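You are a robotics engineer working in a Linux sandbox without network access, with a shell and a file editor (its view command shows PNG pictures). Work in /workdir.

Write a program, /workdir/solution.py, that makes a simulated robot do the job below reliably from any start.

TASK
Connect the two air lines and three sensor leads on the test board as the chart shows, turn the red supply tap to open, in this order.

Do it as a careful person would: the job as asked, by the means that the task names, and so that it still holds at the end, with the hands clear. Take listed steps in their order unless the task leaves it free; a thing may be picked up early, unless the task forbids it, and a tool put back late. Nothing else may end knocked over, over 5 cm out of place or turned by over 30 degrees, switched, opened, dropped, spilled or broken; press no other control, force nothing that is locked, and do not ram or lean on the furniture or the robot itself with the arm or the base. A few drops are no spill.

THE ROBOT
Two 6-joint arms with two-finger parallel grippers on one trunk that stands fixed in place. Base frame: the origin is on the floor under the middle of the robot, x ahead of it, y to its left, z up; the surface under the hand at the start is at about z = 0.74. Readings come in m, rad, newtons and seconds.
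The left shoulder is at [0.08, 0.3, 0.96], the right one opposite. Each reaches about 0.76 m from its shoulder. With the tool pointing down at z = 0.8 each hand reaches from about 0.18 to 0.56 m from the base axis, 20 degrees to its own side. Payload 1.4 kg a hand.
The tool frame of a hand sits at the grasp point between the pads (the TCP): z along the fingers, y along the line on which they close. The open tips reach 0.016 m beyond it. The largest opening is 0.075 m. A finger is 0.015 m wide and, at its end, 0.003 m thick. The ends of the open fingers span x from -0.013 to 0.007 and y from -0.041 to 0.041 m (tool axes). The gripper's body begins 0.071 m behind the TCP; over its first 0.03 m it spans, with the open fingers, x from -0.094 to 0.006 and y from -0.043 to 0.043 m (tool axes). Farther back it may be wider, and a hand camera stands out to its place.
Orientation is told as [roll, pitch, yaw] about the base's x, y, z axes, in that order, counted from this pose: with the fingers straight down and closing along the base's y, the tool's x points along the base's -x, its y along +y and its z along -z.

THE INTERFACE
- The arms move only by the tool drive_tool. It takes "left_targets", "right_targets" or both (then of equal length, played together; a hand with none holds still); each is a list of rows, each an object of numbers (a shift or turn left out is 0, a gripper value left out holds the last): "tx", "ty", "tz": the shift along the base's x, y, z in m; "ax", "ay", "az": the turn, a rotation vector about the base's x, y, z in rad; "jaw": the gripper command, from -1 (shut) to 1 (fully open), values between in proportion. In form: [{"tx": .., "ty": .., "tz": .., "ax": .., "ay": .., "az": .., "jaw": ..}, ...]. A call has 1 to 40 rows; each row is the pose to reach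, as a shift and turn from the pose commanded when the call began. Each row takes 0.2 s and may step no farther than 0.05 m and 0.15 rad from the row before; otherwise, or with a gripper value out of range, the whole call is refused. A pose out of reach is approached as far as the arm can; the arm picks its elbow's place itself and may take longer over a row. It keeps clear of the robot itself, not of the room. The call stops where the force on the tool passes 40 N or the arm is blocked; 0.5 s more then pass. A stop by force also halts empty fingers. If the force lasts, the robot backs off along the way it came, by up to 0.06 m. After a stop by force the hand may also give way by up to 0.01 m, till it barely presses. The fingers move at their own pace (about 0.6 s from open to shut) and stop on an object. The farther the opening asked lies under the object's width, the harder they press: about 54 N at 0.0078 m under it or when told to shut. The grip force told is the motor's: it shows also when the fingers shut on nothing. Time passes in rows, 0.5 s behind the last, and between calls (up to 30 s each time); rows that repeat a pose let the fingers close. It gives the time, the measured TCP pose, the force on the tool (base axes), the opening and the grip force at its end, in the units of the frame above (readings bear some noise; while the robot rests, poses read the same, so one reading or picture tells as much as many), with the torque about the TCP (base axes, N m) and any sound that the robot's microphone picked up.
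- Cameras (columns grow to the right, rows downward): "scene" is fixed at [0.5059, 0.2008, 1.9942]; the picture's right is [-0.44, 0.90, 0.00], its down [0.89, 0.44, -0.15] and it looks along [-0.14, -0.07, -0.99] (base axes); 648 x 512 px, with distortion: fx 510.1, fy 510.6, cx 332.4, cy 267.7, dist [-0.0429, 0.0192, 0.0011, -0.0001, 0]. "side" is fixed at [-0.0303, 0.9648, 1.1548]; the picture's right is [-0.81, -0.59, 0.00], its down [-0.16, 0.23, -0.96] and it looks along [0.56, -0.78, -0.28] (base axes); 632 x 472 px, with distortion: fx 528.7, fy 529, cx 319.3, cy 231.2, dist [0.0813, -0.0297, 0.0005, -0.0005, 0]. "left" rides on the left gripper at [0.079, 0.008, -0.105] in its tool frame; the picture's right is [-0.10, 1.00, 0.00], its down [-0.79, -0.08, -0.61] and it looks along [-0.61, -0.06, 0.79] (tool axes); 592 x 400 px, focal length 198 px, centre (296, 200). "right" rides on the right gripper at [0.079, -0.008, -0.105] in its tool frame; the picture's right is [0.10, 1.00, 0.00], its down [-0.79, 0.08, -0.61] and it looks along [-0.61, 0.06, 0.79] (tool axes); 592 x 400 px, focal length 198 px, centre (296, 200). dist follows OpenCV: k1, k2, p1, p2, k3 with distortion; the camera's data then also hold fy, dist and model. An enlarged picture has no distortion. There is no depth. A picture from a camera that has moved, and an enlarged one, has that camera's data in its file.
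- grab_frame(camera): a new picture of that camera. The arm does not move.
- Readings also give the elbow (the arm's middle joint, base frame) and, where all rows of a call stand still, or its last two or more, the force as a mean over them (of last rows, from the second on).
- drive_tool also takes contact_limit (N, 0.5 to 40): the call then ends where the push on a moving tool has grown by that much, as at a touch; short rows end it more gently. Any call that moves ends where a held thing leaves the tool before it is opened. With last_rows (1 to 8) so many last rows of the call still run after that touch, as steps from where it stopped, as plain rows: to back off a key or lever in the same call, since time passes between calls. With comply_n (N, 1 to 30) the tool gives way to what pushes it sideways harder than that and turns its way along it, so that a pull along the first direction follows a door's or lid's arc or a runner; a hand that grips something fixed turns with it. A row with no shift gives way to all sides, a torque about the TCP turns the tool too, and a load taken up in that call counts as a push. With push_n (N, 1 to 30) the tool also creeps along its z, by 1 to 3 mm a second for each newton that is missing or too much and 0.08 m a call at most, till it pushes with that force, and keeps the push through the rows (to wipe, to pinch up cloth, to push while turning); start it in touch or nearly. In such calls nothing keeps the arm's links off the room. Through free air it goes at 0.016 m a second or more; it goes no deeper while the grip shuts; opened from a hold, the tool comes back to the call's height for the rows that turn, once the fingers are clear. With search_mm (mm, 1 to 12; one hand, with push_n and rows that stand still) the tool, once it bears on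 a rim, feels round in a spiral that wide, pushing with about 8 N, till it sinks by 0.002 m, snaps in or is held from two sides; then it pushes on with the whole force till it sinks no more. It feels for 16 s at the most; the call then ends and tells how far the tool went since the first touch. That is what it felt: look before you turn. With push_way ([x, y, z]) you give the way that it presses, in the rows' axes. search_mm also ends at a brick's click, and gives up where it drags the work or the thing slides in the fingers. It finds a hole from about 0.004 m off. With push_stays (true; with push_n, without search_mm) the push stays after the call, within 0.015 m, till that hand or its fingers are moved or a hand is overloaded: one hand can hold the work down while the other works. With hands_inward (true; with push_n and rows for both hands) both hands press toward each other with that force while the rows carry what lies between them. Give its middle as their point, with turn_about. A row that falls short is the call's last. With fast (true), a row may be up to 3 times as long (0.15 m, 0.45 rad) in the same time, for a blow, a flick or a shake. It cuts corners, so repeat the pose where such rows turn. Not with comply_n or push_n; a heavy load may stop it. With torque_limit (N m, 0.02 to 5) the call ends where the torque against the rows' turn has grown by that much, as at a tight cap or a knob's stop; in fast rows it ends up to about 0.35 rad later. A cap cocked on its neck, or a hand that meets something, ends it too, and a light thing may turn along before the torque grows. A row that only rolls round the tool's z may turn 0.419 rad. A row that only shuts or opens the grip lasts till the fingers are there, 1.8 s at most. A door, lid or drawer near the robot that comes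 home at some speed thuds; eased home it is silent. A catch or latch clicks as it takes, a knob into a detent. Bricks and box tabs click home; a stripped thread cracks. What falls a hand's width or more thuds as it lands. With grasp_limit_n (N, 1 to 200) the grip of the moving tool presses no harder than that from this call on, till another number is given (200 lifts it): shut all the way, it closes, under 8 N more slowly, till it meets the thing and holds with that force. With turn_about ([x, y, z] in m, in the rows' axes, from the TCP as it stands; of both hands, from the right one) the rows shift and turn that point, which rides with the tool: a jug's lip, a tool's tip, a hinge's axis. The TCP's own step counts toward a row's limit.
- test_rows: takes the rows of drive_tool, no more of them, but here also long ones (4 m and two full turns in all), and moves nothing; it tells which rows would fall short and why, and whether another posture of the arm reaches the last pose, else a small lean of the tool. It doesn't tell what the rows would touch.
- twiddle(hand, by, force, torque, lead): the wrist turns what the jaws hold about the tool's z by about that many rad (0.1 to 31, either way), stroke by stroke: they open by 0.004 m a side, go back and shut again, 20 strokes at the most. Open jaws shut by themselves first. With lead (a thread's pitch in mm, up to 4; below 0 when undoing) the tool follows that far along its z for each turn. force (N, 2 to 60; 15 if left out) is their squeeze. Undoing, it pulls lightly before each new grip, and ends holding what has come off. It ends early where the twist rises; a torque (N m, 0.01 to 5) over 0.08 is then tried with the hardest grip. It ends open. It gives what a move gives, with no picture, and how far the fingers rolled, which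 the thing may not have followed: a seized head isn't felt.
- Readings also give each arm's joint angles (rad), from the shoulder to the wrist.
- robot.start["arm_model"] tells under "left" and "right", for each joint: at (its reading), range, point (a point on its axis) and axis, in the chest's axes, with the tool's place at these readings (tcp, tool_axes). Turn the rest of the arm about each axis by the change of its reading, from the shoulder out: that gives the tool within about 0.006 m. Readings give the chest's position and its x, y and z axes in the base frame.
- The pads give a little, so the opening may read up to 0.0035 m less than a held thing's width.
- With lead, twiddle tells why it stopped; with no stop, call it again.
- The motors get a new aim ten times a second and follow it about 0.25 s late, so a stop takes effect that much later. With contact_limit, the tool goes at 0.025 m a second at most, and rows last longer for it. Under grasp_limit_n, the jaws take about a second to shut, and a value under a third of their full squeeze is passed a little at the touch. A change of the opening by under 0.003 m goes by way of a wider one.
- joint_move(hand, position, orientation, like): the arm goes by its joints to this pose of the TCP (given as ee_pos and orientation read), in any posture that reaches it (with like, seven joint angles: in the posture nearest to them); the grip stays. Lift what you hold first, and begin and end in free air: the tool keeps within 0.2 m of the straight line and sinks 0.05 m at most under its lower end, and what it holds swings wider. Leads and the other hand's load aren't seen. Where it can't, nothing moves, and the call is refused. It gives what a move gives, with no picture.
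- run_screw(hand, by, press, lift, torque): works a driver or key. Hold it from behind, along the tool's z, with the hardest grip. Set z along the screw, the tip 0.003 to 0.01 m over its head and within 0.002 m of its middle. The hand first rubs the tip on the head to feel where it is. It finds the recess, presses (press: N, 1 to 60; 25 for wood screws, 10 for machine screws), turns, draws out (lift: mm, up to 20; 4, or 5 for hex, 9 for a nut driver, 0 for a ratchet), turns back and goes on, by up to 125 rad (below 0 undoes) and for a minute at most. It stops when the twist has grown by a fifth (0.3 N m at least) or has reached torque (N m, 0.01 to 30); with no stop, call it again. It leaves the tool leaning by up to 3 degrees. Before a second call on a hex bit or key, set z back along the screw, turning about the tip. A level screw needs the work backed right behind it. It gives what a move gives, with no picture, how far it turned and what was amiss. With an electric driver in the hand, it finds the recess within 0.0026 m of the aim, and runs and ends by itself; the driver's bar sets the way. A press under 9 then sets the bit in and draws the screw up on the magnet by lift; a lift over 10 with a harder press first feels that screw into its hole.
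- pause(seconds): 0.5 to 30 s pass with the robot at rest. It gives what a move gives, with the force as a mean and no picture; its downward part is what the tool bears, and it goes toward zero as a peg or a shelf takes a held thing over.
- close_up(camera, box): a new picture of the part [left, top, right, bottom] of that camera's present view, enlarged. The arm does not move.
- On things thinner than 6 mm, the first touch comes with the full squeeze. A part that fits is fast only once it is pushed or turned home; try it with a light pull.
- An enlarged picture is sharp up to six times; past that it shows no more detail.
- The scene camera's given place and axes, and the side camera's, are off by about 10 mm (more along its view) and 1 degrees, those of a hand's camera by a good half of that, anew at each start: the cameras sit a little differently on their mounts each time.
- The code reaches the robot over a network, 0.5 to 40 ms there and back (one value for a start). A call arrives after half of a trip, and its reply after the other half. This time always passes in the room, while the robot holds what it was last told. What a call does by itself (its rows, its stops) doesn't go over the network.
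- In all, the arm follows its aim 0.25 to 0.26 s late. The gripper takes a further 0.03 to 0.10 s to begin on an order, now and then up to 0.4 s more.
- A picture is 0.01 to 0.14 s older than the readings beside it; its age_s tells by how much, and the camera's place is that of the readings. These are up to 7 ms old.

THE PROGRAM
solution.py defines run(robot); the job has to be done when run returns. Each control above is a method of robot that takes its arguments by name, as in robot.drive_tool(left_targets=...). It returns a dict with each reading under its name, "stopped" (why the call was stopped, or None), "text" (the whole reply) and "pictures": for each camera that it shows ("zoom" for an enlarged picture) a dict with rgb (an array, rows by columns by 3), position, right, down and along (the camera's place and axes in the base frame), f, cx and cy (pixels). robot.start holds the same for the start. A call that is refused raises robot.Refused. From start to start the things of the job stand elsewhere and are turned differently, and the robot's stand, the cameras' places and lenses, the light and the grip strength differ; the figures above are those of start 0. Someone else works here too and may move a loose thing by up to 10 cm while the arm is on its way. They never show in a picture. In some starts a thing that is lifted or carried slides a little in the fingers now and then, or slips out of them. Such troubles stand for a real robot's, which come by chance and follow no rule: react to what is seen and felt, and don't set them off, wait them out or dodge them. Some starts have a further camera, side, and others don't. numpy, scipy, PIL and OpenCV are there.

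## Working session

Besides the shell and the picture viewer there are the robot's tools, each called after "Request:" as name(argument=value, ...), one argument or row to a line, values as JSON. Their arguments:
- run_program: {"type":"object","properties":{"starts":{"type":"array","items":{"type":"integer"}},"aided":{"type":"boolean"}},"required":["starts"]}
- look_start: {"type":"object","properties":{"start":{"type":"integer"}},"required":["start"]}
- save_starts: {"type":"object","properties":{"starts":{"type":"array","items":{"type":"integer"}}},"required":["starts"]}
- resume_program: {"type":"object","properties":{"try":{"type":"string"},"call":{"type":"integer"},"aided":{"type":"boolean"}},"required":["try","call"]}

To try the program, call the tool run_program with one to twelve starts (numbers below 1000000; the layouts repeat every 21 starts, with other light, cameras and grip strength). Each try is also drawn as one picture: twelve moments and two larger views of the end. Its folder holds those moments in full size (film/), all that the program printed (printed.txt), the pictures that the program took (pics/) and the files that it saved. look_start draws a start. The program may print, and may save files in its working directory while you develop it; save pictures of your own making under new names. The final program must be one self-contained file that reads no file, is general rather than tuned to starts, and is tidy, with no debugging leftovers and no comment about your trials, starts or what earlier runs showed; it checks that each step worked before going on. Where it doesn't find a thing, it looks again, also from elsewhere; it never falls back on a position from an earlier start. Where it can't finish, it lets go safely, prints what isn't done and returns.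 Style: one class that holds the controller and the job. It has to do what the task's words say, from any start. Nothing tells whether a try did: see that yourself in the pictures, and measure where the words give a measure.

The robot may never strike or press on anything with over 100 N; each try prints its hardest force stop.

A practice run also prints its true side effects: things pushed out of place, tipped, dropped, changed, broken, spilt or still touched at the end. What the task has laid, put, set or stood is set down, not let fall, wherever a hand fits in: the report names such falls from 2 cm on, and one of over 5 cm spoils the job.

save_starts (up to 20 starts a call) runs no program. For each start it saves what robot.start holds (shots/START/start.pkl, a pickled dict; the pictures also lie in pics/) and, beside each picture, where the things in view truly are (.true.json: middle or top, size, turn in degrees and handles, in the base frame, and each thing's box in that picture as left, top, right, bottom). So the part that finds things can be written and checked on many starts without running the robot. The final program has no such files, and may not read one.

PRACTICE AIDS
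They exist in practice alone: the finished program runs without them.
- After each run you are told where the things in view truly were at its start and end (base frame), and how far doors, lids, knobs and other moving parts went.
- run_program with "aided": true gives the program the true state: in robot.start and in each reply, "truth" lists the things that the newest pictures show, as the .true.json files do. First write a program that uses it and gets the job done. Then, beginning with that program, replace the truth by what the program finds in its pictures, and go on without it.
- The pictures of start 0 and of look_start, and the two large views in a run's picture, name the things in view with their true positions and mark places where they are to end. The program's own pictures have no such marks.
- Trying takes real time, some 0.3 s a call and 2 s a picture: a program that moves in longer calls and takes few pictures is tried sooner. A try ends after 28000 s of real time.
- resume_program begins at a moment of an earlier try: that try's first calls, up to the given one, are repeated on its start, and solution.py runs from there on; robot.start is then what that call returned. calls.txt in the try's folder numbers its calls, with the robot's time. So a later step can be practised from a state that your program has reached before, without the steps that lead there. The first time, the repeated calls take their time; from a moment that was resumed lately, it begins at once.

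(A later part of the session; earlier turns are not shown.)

```bash
cd /workdir; wc -l src/*.py solution.py; cat build.sh; cat src/a_head.py; cat src/b_vis.py
```

```text
   132 src/a_head.py
   490 src/b_vis.py
   183 src/c_kin.py
   191 src/d_ctl.py
   400 src/e_job.py
  1448 solution.py
  2844 total
#!/bin/bash
# build.sh final | build.sh dev [extra.py]
cd /workdir
if [ "$1" = final ]; then cat src/[a-z]_*.py | grep -v '#dbg$' > solution.py
else cat src/[a-z]_*.py tmp/dbg.py ${2:-tmp/run_dev.py} > solution.py; fi
python3 -m py_compile solution.py && wc -l solution.py
"""Plugs the air lines and sensor leads into the test board, then opens the supply tap.

Everything is measured with the hand cameras. A model of the board and a model of a plug are
fitted to the edges in the pictures, so that each move is made relative to what the hand sees.
Lengths are in metres and angles in radians.
"""
from types import SimpleNamespace

import cv2
import numpy as np
from scipy import ndimage
from scipy.optimize import least_squares
from scipy.spatial.transform import Rotation

MM = 0.001
DEG = np.pi / 180
X, Y, Z = np.eye(3)
TOOL_DOWN = np.diag([-1.0, 1.0, -1.0])
JOINTS = [0, 1, 3, 4, 5, 6]
TABLE_Z = 0.74
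CLEAR_Z = 0.87
SPARE_TRIES = 8

# The chart: for each lead, the hand on its side and its two sockets, in the order in which they are filled.
CHART = {
    "blue": ("left", "A", "OPEN"),
    "red": ("left", "B", "SHUT"),
    "yellow": ("right", "X1", "JAW"),
    "green": ("right", "X2", "CAP"),
    "grey": ("right", "X3", "END"),
}
LEAD_OF = {name: colour for colour, (_, *names) in CHART.items() for name in names}

# The board's frame: origin on its front face, midway between the valve's sockets; x into the
# face, y to the left, z up. A block is (right side, left side, colour, sockets).
BLOCKS = [
    (60 * MM, 160 * MM, "steel", {"SHUT": 135.9 * MM, "OPEN": 84.0 * MM}),
    (-50 * MM, 50 * MM, "blue", {"A": 26.0 * MM, "B": -26.0 * MM}),
    (-215 * MM, -66 * MM, "black", {"X1": -89.3 * MM, "X2": -140.6 * MM, "X3": -192.0 * MM}),
    (-277 * MM, -235 * MM, "orange", {"CAP": -256.2 * MM}),
    (-333 * MM, -291 * MM, "orange", {"JAW": -312.5 * MM}),
    (-390 * MM, -348 * MM, "orange", {"END": -368.8 * MM}),
]
SOCKETS = {name: y for block in BLOCKS for name, y in block[3].items()}
SOCKET_HEIGHT = 43 * MM
BLOCK_TOP, BLOCK_FOOT, BLOCK_SETBACK = 35.6 * MM, -29.4 * MM, 1.4 * MM
RING_RADII = (9.95 * MM, 6.7 * MM)
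HOLE_RADIUS = {"steel": 3.4 * MM, "blue": 3.4 * MM, "orange": 4.8 * MM}
# What the hand must keep out of: the plate, the blocks, the sensor heads, the tap and the rod end.
BOARD_BOXES = np.array([[[0, -414, -45], [86, 186, -29]], [[0, -391, -45], [60, 161, 36]], [[38, -377, 0], [54, -248, 66]],
                        [[22, -24, 0], [70, 24, 62]], [[15, 160, -14], [45, 180, 14]]]) * MM
SEAT_BOXES = np.array([[[-50, -8, -8], [0, 8, 8]], [[-70, -12, -12], [-50, 12, 3]]]) * MM
BOARD_ENDS = {"left": 186 * MM, "right": -414 * MM}
SCREWS = [np.array([x, y, -29.4]) * MM for x in (15.5, 72) for y in (175.6, -403.6)]
TAP_MIDDLE, TAP_HALF_SIZE, TAP_ROUNDING = np.array([46, 0, 52]) * MM, np.array([6, 22, 9]) * MM, 2 * MM
FACE_RGB = {"steel": (140, 143, 150), "blue": (40, 75, 140), "black": (35, 35, 35), "orange": (200, 65, 20)}
RING_RGB, PLATE_RGB, HOLE_RGB = (175, 172, 160), (135, 135, 142), (45, 45, 45)

# A plug's frame: origin at the rear of its barrel, with distances counted toward the nose.
PLUG_RADIUS = 7.5 * MM
AIR_PLUG = SimpleNamespace(barrel=22 * MM, collar=34 * MM, tip=47.5 * MM, home=33 * MM, boot=(3.9 * MM, 5 * MM))
SENSOR_PLUG = SimpleNamespace(barrel=23 * MM, collar=35 * MM, tip=44 * MM, home=35 * MM, boot=(3.6 * MM, 4.8 * MM))
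BOOT_LENGTH = 10 * MM

# Colour lies in the plane of log blue/red and log green/magenta, with the table as white.
# Each class has a hue, a half-width of that hue and a least saturation.
HUES = {"blue": (-5 * DEG, 22 * DEG, 0.42), "red": (213 * DEG, 16 * DEG, 0.4), "yellow": (150 * DEG, 18 * DEG, 0.3),
        "green": (80 * DEG, 28 * DEG, 0.2), "brass": (158 * DEG, 14 * DEG, 0.3), "orange": (183 * DEG, 13 * DEG, 0.7)}
# The mix of red, green and blue in which each colour stands out from anything neutral.
OPPONENT = {"blue": (-1, 0, 1), "red": (1, -1, 0), "yellow": (0.3, 0.7, -1), "green": (-0.5, 1, -0.5),
            "grey": (-5, 0, 5), "brass": (0.3, 0.7, -1)}

# One finger in the tool frame: x, thickness and z at its corners, as a lower and an upper hull.
FINGER = (np.array([[7, 3, 16], [-6, 3, 16], [7, 7, -5], [-26, 7, -5], [7, 19, -26], [-45, 15, -26]]) * MM,
          np.array([[7, 19, -26], [-45, 15, -26], [7, 33, -50], [-94, 22, -52], [7, 33, -70], [-94, 25, -70]]) * MM)
FINGER_TIP = np.array([7, 0, 16]) * MM
FULL_OPENING = 75 * MM
PICK_OPENING = 32 * MM
# A plug that trails on its lead rolls easily, so leads are drawn slowly: this far in each row.
LEAD_PACE = 5 * MM

# How far each joint's aim must lead it before friction lets it move, and its stiffness in N m.
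SLACK = np.array([0.0085, 0.021, 0.016, 0.019, 0.015, 0.010])
STIFFNESS = np.array([80.0, 80.0, 80.0, 11.0, 10.0, 10.0])
# How far the joints' zeros, the tool's attitude and the board's pose may be from what is first taken for them.
DOUBTS = np.array([0.01, 0.01, 0.01, 0.04, 0.04, 0.04, 0.03, 0.03, 0.03, 0.1, 0.1, 0.005, 0.1])
LOST_AIM = 0.015
STRAIGHT_ELBOW = 0.45
JOINT_MARGIN = 0.06


def unit(v):
    return v / np.maximum(np.linalg.norm(v, axis=-1, keepdims=True), 1e-12)


def turn(vector):
    """Rotation matrix of a rotation vector."""
    return cv2.Rodrigues(np.asarray(vector, float))[0]


def turn_vector(matrix):
    return Rotation.from_matrix(matrix).as_rotvec()


def attitude(pitch, yaw=0.0, roll=0.0):
    """Tool axes with the fingers pitched forward, rolled about the heading, and the heading yawed."""
    return turn(yaw * Z) @ turn(roll * X) @ turn(-pitch * Y) @ TOOL_DOWN


def heading(angle):
    return np.array([np.cos(angle), np.sin(angle), 0.0])


def wrap(angle):
    return (angle + np.pi) % (2 * np.pi) - np.pi


def plug_shape(colour):
    return AIR_PLUG if CHART[colour][0] == "left" else SENSOR_PLUG


def middle_of(plug):
    return plug.rear + 11 * MM * plug.axis


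def length(v):
    return float(np.linalg.norm(v))


def bearing(v):
    return np.arctan2(v[1], v[0])


# ---------------------------------------------------------------------------------- pictures

def make_view(picture, white=None):
    """A picture with its camera, balanced so that the table is neutral."""
    rgb = picture["rgb"].astype(np.float32)
    if white is None:
        pixels = rgb[::4, ::4].reshape(-1, 3)
        top, low = pixels.max(1), pixels.min(1)
        pale = pixels[(top > 90) & (top < 250) & (low > 0.72 * top)]
        white = np.median(pale / pale.mean(1, keepdims=True), 0) if len(pale) > 200 else np.ones(3)
    axes = Rotation.from_matrix(np.array([picture["right"], picture["down"], picture["along"]])).as_matrix()
    rgb = np.minimum(rgb / np.float32(white), np.float32(255 / max(white)))
    return SimpleNamespace(rgb=rgb, white=white, axes=axes, eye=np.array(picture["position"]),
                           f=picture["f"], centre=np.array([picture["cx"], picture["cy"]]) - 0.5,
                           hidden=np.zeros(rgb.shape[:2], np.uint8), masks={})


def project(view, points):
    local = (points - view.eye) @ view.axes.T
    return view.f * local[..., :2] / np.maximum(local[..., 2:], 5 * MM) + view.centre


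def depth_of(view, points):
    return (points - view.eye) @ view.axes[2]


def ray(view, pixels):
    """Direction through a pixel, scaled to a depth of one."""
    flat = (np.asarray(pixels, float) - view.centre) / view.f
    return np.concatenate([flat, np.ones_like(flat[..., :1])], -1) @ view.axes


def on_level(view, pixels, z):
    rays = ray(view, pixels)
    return view.eye + rays * (z - view.eye[2]) / np.minimum(rays[..., 2:], -1e-3)


def sample(image, pixels):
    grid = pixels.reshape(len(pixels), -1, 2).astype(np.float32)
    values = cv2.remap(image, grid, None, cv2.INTER_LINEAR, borderMode=cv2.BORDER_REPLICATE)
    return values.reshape(pixels.shape[:-1] + image.shape[2:])


def in_sight(view, pixels, margin=3):
    height, width = view.hidden.shape
    inside = np.all((pixels > margin) & (pixels < np.array([width, height]) - 1 - margin), axis=-1)
    return inside & (sample(view.hidden, pixels) == 0)


def fill_hull(view, mask, points):
    hull = cv2.convexHull(np.clip(project(view, points), -5000, 5000).astype(np.int32))
    cv2.fillConvexPoly(mask, hull, 255)


def finger_hulls(width):
    """Corner sets of both fingers in the tool frame at this opening."""
    return [(np.vstack([part, part * [1, 0, 1]]) + width / 2 * Y) * [1, side, 1] for side in (1, -1) for part in FINGER]


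def hide_hand(view, position, axes, width):
    """Marks the pixels that the hand itself covers."""
    body = np.array([[x, y, z] for x in (-94, 10) for y in (-62, 62) for z in (-56, -110)]) * MM
    for hull in finger_hulls(width) + [body]:
        fill_hull(view, view.hidden, position + hull @ axes.T)
    size = 2 * int(view.f / 150) + 1
    view.hidden = cv2.dilate(view.hidden, np.ones((size, size), np.uint8))


def hide_plug(view, plug):
    """Marks the pixels that a plug covers."""
    shape, rear, axis = plug_shape(plug.colour), plug.rear, plug.axis
    side = unit(np.cross(Z, axis))
    ring = np.array([np.cos(a) * side + np.sin(a) * np.cross(axis, side) for a in np.arange(12) * 30 * DEG])
    for first, last, radius in ((0, shape.collar, 9 * MM), (shape.collar, shape.tip, 5 * MM), (-50 * MM, 0, 6 * MM)):
        fill_hull(view, view.hidden, np.vstack([rear + s * axis + radius * ring for s in (first, last)]))


def colour_mask(view, colour):
    """How surely each pixel has this colour, from 0 to 1."""
    if colour not in view.masks:
        smooth = cv2.GaussianBlur(view.rgb, (0, 0), 1.0 if colour == "grey" else 0.6)
        red, green, blue = np.moveaxis(np.log(smooth + 8), -1, 0)
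        cool, leafy = blue - red, green - (red + blue) / 2
        bright = smooth.max(-1)
        if colour == "grey":
            neutral = np.where((np.abs(cool) < 0.14) & (np.abs(leafy) < 0.08) & (bright > 70), cool, 0)
            step = max(int(view.f / 50), 1)
            ground = ndimage.percentile_filter(neutral[::step, ::step], 35, 15)
            cool = cool - cv2.resize(ground, cool.shape[::-1])
            mask = np.clip((cool - 0.025) / 0.03, 0, 1) * (cool < 0.3) * (np.abs(leafy) < 0.09) * (bright > 50)
        else:
            hue, spread, least = HUES[colour]
            aside = np.abs(wrap(np.arctan2(leafy, cool) - hue))
            mask = (np.clip((np.hypot(cool, leafy) / least - 0.8) / 0.4, 0, 1)
                    * np.clip((spread - aside) / (3 * DEG) + 0.5, 0, 1) * (bright > 35))
        view.masks[colour] = mask.astype(np.float32) * (view.hidden == 0)
    return view.masks[colour]


def silhouette(view, colour):
    """The picture with nothing in it but the shapes of this colour."""
    return colour_mask(view, colour)[..., None] * np.float32(60 * unit(np.array(OPPONENT[colour], float)))


def image_edges(view, edges):
    """Pixels of model edges (points, tangents, points on their strong side, colour mixes) and their normals."""
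    points, tangents, inner, _ = edges
    pixels = project(view, points)
    along = unit(project(view, points + tangents * 0.1 * MM) - pixels)
    normals = np.stack([-along[:, 1], along[:, 0]], 1)
    normals *= np.sign(np.sum(normals * (project(view, inner) - pixels), 1, keepdims=True) + 1e-9)
    return pixels, normals


def find_edges(image, pixels, normals, mixes, reach):
    """Distance along each normal to the steepest rise of that edge's colour mix, and how steep it is."""
    steps = np.arange(-reach - 3, reach + 3.01, 0.5)
    across = np.stack([-normals[:, 1], normals[:, 0]], 1)
    grid = (pixels[:, None, None] + normals[:, None, None] * steps[:, None, None]
            + across[:, None, None] * np.array([-1.2, 0, 1.2])[:, None])
    profile = np.einsum("nstc,nc->ns", sample(image, grid), mixes) / 3
    slope = ndimage.gaussian_filter1d(profile, 1.8, axis=1, order=1)[:, 5:-5] * 2
    steps = steps[5:-5]
    best = np.argmax((slope * np.exp(-0.5 * (steps / (1.2 * reach)) ** 2))[:, 1:-1], 1) + 1
    before, peak, after = (slope[np.arange(len(best)), best + k] for k in (-1, 0, 1))
    fine = np.clip(0.25 * (before - after) / np.minimum(before - 2 * peak + after, -1e-6), -0.5, 0.5)
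    return steps[best] + fine, peak * (peak >= np.maximum(before, after))


def fit_edges(view, image, model, spread, reaches, start=None):
    """Parameters, with a prior of zero and this spread, at which the model's edges lie on the picture's."""
    params = np.zeros(len(spread)) if start is None else np.array(start, float)
    for reach in reaches:
        edges = model(params)
        pixels, normals = image_edges(view, edges)
        seen = in_sight(view, pixels)
        offsets, steep = find_edges(image, pixels, normals, edges[3], reach)
        weights = seen * np.clip((steep - 1.5) / 6, 0, 1)
        slopes = np.stack([np.sum((project(view, model(params + 1e-5 * step)[0]) - pixels) * normals, 1) / 1e-5
                           for step in np.eye(len(spread))], 1)
        scale = max(0.25 * reach, 0.5)
        change = np.zeros(len(spread))
        for _ in range(6):
            robust = weights / (1 + ((offsets - slopes @ change) / scale) ** 2) ** 2 / (2 * scale) ** 2
            normal = slopes.T @ (slopes * robust[:, None]) + np.diag(spread ** -2.0)
            change = np.linalg.solve(normal, slopes.T @ (robust * offsets) - params / spread ** 2)
        params = params + change
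    left = offsets - slopes @ change
    good = (weights > 0.25) & (np.abs(left) < 1.2)
    return SimpleNamespace(params=params, count=int(good.sum()), share=good.sum() / max(seen.sum(), 1),
                           left=left, good=good,  #dbg
                           )


# ------------------------------------------------------------------------------------- board

def board_edges(eye, filled):
    """Points on the rings, holes, screws and block outlines that show from this place in the board's frame."""
    rows = []
    angles = np.arange(0.1, 2 * np.pi, np.pi / 8)
    for right, left, colour, sockets in BLOCKS:
        face = np.array(FACE_RGB[colour], float)
        circles = [(RING_RADII[0], -1, unit(RING_RGB - face)), (RING_RADII[1], 1, unit(RING_RGB - face))]
        if colour in HOLE_RADIUS:
            circles.append((HOLE_RADIUS[colour], 1, unit(face - HOLE_RGB)))
        for name, y in sockets.items():
            for radius, outward, mix in circles[:1] if name in filled else circles:
                for spoke in np.outer(np.cos(angles), Y) + np.outer(np.sin(angles), Z):
                    if name not in filled or spoke @ unit((eye - y * Y) * (0, 1, 1)) > -0.4:
                        rows.append((y * Y + radius * spoke, np.cross(X, spoke), outward * spoke, mix))
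        for y in np.arange(right + 5 * MM, left - 4 * MM, 5 * MM):
            rows.append((np.array([BLOCK_SETBACK, y, BLOCK_TOP]), Y, Z, unit(np.ones(3))))
            if colour != "steel":
< truncated lines 321-360 >
...orphologyEx(solid, cv2.MORPH_OPEN, np.ones((11, 11), np.uint8))
    _, _, stats, middles = cv2.connectedComponentsWithStats(solid)
    points = [on_level(view, middles[k], level) for k in 1 + np.argsort(-stats[1:, cv2.CC_STAT_AREA])]
    return [point for point in points if length(point - view.eye) < 0.7]


def guess_board(view):
    """Rough poses of the board from its blue valve, turned toward the orange sensors or square on."""
    level = TABLE_Z + SOCKET_HEIGHT
    guesses = []
    for valve in solid_patches(view, "blue", level + 20 * MM)[:2]:
        sensors = [point for point in solid_patches(view, "orange", level + 20 * MM) if 0.2 < length(point - valve) < 0.45]
        yaws = [bearing(valve - sensors[0]) - np.pi / 2] if sensors else []
        for yaw in sorted(yaws + [0.0], key=lambda a: abs(a) < 8 * DEG and a != 0):
            guesses.append((np.r_[valve[:2], level] - 14 * MM * heading(yaw), turn(yaw * Z)))
    return guesses


def fit_board(view, origin, axes, near, doubt, filled):
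    """Pose of the board, from a guess that is good to about doubt at the board's point near."""
    edges = board_edges((view.eye - origin) @ axes, filled)
    pivot = origin + axes @ near
    depth = depth_of(view, pivot)
    per_mm = view.f / depth * MM

    def pose(params):
        turned = turn(params[3:]) @ axes
        return pivot + params[:3] - turned @ near, turned

    def model(params):
        return placed(edges, *pose(params))

    start = np.zeros(6)
    if doubt > 2 * MM:
        trials = [np.r_[(pivot - view.eye) * farther, 0, 0, 0] for farther in (-doubt / depth / 2, 0, doubt / depth / 2)]
        if doubt > 25 * MM:
            trials = [np.r_[t[:3], roll * view.axes[2] + yaw * view.axes[1]] for t in trials
                      for roll in (-3 * DEG, 0, 3 * DEG) for yaw in (-3 * DEG, 0, 3 * DEG)]
        found = [best_shift(view, model(t), doubt / MM * per_mm, max(1, round(per_mm))) for t in trials]
        best = int(np.argmax([votes for votes, _ in found]))
        start = trials[best]
        start[:3] += found[best][1] * depth_of(view, pivot + start[:3]) / view.f @ view.axes[:2]
    spread = np.array([20 * MM] * 3 + [(5 if doubt > 25 * MM else 2) * DEG] * 3)
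    reaches = [max(2.0, mm * per_mm) for mm in (3, 2.5, 2, 1.5, 1, 0.7, 0.7)]
    fit = fit_edges(view, view.rgb, model, spread, reaches, start)
    fit.origin, fit.axes = pose(fit.params)
    fit.edges = model(fit.params)  #dbg
    return fit


# ------------------------------------------------------------------------------------- plugs

def plug_edges(view, colour, rear, axis, behind):
    """Outline of a plug's coloured boot and barrel; behind tells from which end it is seen."""
    shape = plug_shape(colour)
    offset = view.eye - rear
    up = unit(offset - axis * (offset @ axis))
    side = np.cross(axis, up)
    rows = []
    for sign in (1, -1):
        flanks = [(s, PLUG_RADIUS) for s in np.linspace(2 * MM, shape.barrel - 2 * MM, 9)]
        flanks += [(-BOOT_LENGTH * (1 - k), np.interp(k, (0, 1), shape.boot)) for k in (0.1, 0.25, 0.4)]
        for s, radius in flanks:
            graze = sign * np.arccos(min(radius / (offset @ up), 1))
            rows.append((s, radius, graze, 0, 0, -1))
        rows += [(shape.barrel - 0.3 * MM, PLUG_RADIUS - 0.2 * MM, sign * a * DEG, 1, -1, 0) for a in (6, 18, 30, 42, 54, 66)]
        corners = (103, 112, 121, 130) if behind else (77, 68, 59, 50)
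        rows += [(0.3 * MM, PLUG_RADIUS - 0.25 * MM, sign * a * DEG, 1, 1, -1) for a in corners]
    s, radius, angle, rim, forward, outward = (np.array(column)[:, None] for column in zip(*rows))
    spokes = np.cos(angle) * up + np.sin(angle) * side
    points = rear + s * axis + radius * spokes
    tangents = np.where(rim > 0, np.cross(axis, spokes), axis)
    inner = points + (forward * axis + outward * spokes) * 0.5 * MM
    mix = unit(np.array(OPPONENT[colour], float)) * (5 if colour == "grey" else 1)
    return points, tangents, inner, np.tile(mix, (len(rows), 1))


def seen_from_behind(view, rear, axis):
    return (rear - view.eye) @ axis > 0


def other_leads(view, colour):
    """How surely each pixel shows a lead of another colour."""
    if (colour, "others") not in view.masks:
        view.masks[colour, "others"] = np.max([colour_mask(view, other) for other in CHART if other != colour], 0)
    return view.masks[colour, "others"]


def plug_likeness(view, colour, rears, axes):
    """Rough scores, from 0 to 1, for many poses of a plug at once; a lead may lie across it."""
    sights = unit(rears + 11 * MM * axes - view.eye)
    sides = unit(np.cross(axes, sights))
    onward = np.cross(sights, sides)
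    slant = np.sum(axes * sights, 1, keepdims=True)
    barrel = axes * plug_shape(colour).barrel
    frames = np.stack([sides * MM, onward * MM, barrel, onward * np.abs(slant) * PLUG_RADIUS, onward * slant * PLUG_RADIUS], 1)
    mask = colour_mask(view, colour)
    maybe = np.maximum(mask, 0.7 * other_leads(view, colour))

    def share(image, marks):
        """Mean at mirrored marks: sideways, onward, along the barrel, and by the bulge of its two ends."""
        marks = np.vstack([marks, np.multiply(marks, (-1, 1, 1, 1, 1))])
        return sample(image, project(view, rears[:, None] + marks @ frames)).mean(1)

    inside = [(5.5, 0, 0.1, 0, 0), (5.5, 0, 0.5, 0, 0), (5.5, -1, 1, 0, 0.4), (2.5, -2.5, 1, 0, 0.9)]
    body = share(maybe, inside) ** 2 * np.minimum(share(mask, inside) / 0.6, 1)
    tail = share(maybe, [(1, -3, 0, -1, 0), (0, -9, 0, -1, 0)])
    flanks = share(mask, [(9.7, 0, along, 0, 0) for along in (0.05, 0.5, 0.95)])
    shoulders = share(mask, [(6.8, -3, 0, -0.6, 0), (7.5, -7, 0, -1, 0)])
    nose = share(mask, [(1.5, 2.5, 1, 0, 1), (4, 3, 1, 0.4, 0.4)])
    return body * (0.3 + 0.7 * tail) * (1 - 0.9 * flanks) * (1 - 0.7 * shoulders) * (1 - 0.8 * nose)


def plug_score(view, colour, rear, axis):
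    """How well the outline in the picture bears out a plug here, from 0 to 1."""
    shape = plug_shape(colour)
    edges = plug_edges(view, colour, rear, axis, seen_from_behind(view, rear, axis))
    pixels, normals = image_edges(view, edges)
    step = normals * max(1.3, 1.4 * MM * view.f / depth_of(view, rear))
    mask = colour_mask(view, colour)
    inside = sample(mask, pixels + step)
    seen = in_sight(view, pixels - step, 1) * (1 - sample(other_leads(view, colour), pixels + step) * (1 - inside))
    agree = inside * (1 - sample(mask, pixels - step))
    up = unit(np.cross(np.cross(axis, view.eye - rear), axis))
    spine = np.array([rear + s * axis + r * up for s, r in
                      ((-8 * MM, 0), (-16 * MM, 0), (shape.barrel + 5 * MM, PLUG_RADIUS), (shape.barrel + 9 * MM, PLUG_RADIUS))])
    tail, collar = sample(mask, project(view, spine)).reshape(2, 2).mean(1)
    if shape is AIR_PLUG:
        collar = 1 - sample(colour_mask(view, "brass"), project(view, spine[2:])).mean()
    return agree @ seen / max(seen.sum(), 0.6 * len(seen)) * (0.6 + 0.2 * tail + 0.2 * (1 - collar))


def fit_plug(view, colour, rear, axis, spread, start=None, reach=3.0, image=None):
    """Refines a plug's pose; spread is along the line of sight, sideways and upward of it, then of yaw and pitch."""
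    sight = unit(rear + 11 * MM * axis - view.eye)
    shifts = np.array([sight, unit(np.cross(view.axes[1], sight)), unit(np.cross(sight, np.cross(sight, view.axes[1])))])
    side = unit(np.cross(Z, axis))
    tilts = np.array([side, np.cross(axis, side)])
    behind = seen_from_behind(view, rear, axis)

    def pose(params):
        turned = unit(axis + params[3:] @ tilts)
        return rear + 11 * MM * (axis - turned) + params[:3] @ shifts, turned

    per_mm = view.f / depth_of(view, rear) * MM
    reaches = [max(2.0, mm * per_mm) for mm in np.geomspace(reach, 0.6, 7)]
    fit = fit_edges(view, view.rgb if image is None else image, lambda params: plug_edges(view, colour, *pose(params), behind),
                    np.array(spread), reaches, start)
    fit.rear, fit.axis = pose(fit.params)
    fit.score = plug_score(view, colour, fit.rear, fit.axis) * min(0.45 + fit.share, 1)
    fit.colour = colour
    return fit


def plug_spots(view, colour, level):
    """Rough poses of plugs that lie at about this height, the likeliest first."""
    height = view.eye[2] - level
    per_mm = view.f * MM * -view.axes[2, 2] / height
    stride = max(int(2 * per_mm), 1)
    dense = cv2.blur(colour_mask(view, colour), (2 * int(5 * per_mm) + 1,) * 2)
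    pixels = np.argwhere(dense[::stride, ::stride] > 0.3)[:, ::-1] * stride
    offsets = on_level(view, pixels, level) - view.eye
    offsets = offsets[np.linalg.norm(offsets, axis=1) < 0.55]
    if len(offsets) == 0:
        return []
    offsets = np.vstack([offsets[::len(offsets) // 900 + 1] * scale for scale in (0.86, 1.0, 1.12)])
    axes = np.tile([heading(angle) for angle in np.arange(24) * 15 * DEG], (len(offsets), 1))
    offsets = np.repeat(offsets, 24, 0)
    rears, sights = view.eye + offsets - 11 * MM * axes, unit(offsets)
    scores = np.concatenate([plug_likeness(view, colour, rears[k:k + 20000], axes[k:k + 20000]) for k in range(0, len(axes), 20000)])
    scores *= 1 - 0.3 * np.abs(offsets[:, 2] / height + 1)
    spots = []
    while scores.max() > 0.3 and len(spots) < 14:
        best = np.argmax(scores)
        spots.append((rears[best], axes[best]))
        scores[(np.linalg.norm(np.cross(sights, offsets[best]), axis=1) < 7 * MM) & (axes @ axes[best] > 0.6)] = 0
    return spots


def fit_held(view, colour, rear, axis):
    """Pose of the plug between the fingers, which may have slid or tilted."""
    spread = (0.4 * MM, 1 * MM, 4 * MM, 1.5 * DEG, 8 * DEG)
    fits = [fit_plug(view, colour, rear, axis, spread, (0, 0, slide, 0, 0)) for slide in (0, -3 * MM, 3 * MM)]
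    return max(fits, key=lambda fit: fit.count)


def off_sight(view, point, other):
    """How far another point lies from the line of sight to this one."""
    return length(np.cross(unit(point - view.eye), other - view.eye))


def refine_plug(view, colour, rear, axis, floor, doubt):
    """Fits a plug that is about here, first to its silhouette; its axis cannot lie lower than floor."""
    spread = np.array([doubt, 15 * MM, 15 * MM, 15 * DEG, 6 * DEG])
    for _ in range(2):
        rough = fit_plug(view, colour, rear, axis, spread, None, 3.0, silhouette(view, colour))
        plug = max(rough, fit_plug(view, colour, rear, axis, spread, rough.params, 1.5), key=lambda fit: fit.score + 0.1 * (fit is not rough))
        if middle_of(plug)[2] > floor - 5 * MM:
            break
        axis = heading(bearing(plug.axis))
        rear = on_level(view, project(view, middle_of(plug)), floor) - 11 * MM * axis
        spread[0] = 1.5 * MM
    return plug


def find_plugs(view, colour, floor, known=None):
    """All plugs of this colour that lie on the table or at the height of a known one, the clearest first."""
    guesses = plug_spots(view, colour, known.rear[2]) + [(known.rear, known.axis)] if known else plug_spots(view, colour, floor)
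    kept = []
    for plug in sorted((refine_plug(view, colour, *guess, floor, 10 * MM) for guess in guesses), key=lambda fit: -fit.score):
        if plug.score > 0.5 and all(off_sight(view, middle_of(plug), middle_of(other)) > 11 * MM for other in kept):
            kept.append(plug)
    return kept


def clutter(view, colour, middle, axis, radius, opening):
    """The share of the table that leads cover where the fingers come down on the worse side of a round thing."""
    side = unit(np.cross(Z, axis))
    spots = np.array([[middle + along * axis + sign * aside * side + (2.5 * MM - radius) * Z
                       for along in np.arange(-10, 11, 2.5) * MM for aside in np.linspace(radius + 3 * MM, opening / 2 + 4 * MM, 5)]
                      for sign in (1, -1)])
    return sample(np.maximum(colour_mask(view, colour), other_leads(view, colour)), project(view, spots)).mean(1).max()


def tap_edges(view, middle, axes, outline):
    """Points on the outline of the tap's rounded bar; an edge of the outline is (its axis, a corner)."""
    rows = []
    for along, corner in outline:
        for share in np.linspace(-0.85, 0.85, 9 if along == 1 else 4):
            core = middle + axes @ (np.where(np.arange(3) == along, share, corner) * (TAP_HALF_SIZE - TAP_ROUNDING))
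            outward = unit(np.cross(axes[:, along], core - view.eye))
            outward *= np.sign(outward @ (core - middle))
            rows.append((core + TAP_ROUNDING * outward, axes[:, along], core, unit(np.array(OPPONENT["red"], float))))
    return tuple(np.array(column) for column in zip(*rows))


def fit_tap(view, middle, angle):
    """Middle and angle of the tap's red bar, from a guess of them."""
    red = [point for point in solid_patches(view, "red", middle[2]) if length(point - middle) < 35 * MM]
    middle, axes = red[0] if red else middle, turn(angle * Z)
    corners = [(along, np.insert(signs, along, 0)) for along in range(3) for signs in ((1, 1), (1, -1), (-1, 1), (-1, -1))]
    spread = np.array([10 * MM, 10 * MM, 8 * MM, 2 * DEG, 2 * DEG, 20 * DEG])
    per_mm = view.f / depth_of(view, middle) * MM
    for image, reach in ((silhouette(view, "red"), 8), (silhouette(view, "red"), 3), (view.rgb, 1.2)):
        eye = (view.eye - middle) @ axes
        outline = [(along, corner) for along, corner in corners if np.sum(corner * eye > TAP_HALF_SIZE - TAP_ROUNDING) == 1]
        fit = fit_edges(view, image, lambda params: tap_edges(view, middle + params[:3], turn(params[3:]) @ axes, outline),
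                        spread, [max(2.0, mm * per_mm) for mm in np.geomspace(reach, 0.7, 6)])
        middle, axes = middle + fit.params[:3], turn(fit.params[3:]) @ axes
    fit.middle, fit.angle = middle, bearing(axes[:, 0])
    fit.edges = tap_edges(view, middle, axes, outline); fit.axes = axes  #dbg
    return fit


def find_fingertips(view, expected):
    """Pixels of the dark fingertips, each the highest point of its finger near where it is expected."""
    per_mm = view.f / 135
    bright = cv2.GaussianBlur(view.rgb, (0, 0), 0.7).max(-1)
    tips = []
    for column, row in np.round(expected).astype(int):
        wide, high = int(18 * per_mm), int(16 * per_mm)
        left, top = max(column - wide, 0), max(row - high, 0)
        window = bright[top:row + high + int(8 * per_mm), left:column + wide]
        dark, pale = np.percentile(window, 3), np.median(window[:high])
        if pale < 1.6 * dark + 10:
            return None
        labels, _ = ndimage.label(window < dark + 0.45 * (pale - dark))
        finger = labels == np.argmax(np.bincount(labels[-1], minlength=2)[1:]) + 1
        rows, columns = np.nonzero(finger)
        if len(rows) == 0:
            return None
        end = rows <= rows.min() + 1.2 * per_mm
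        if rows.min() == 0 or np.ptp(columns[end]) > 5 * per_mm:
            return None
        tips.append([left + columns[end].mean(), top + rows.min() - 0.5])
    return np.array(tips)
```

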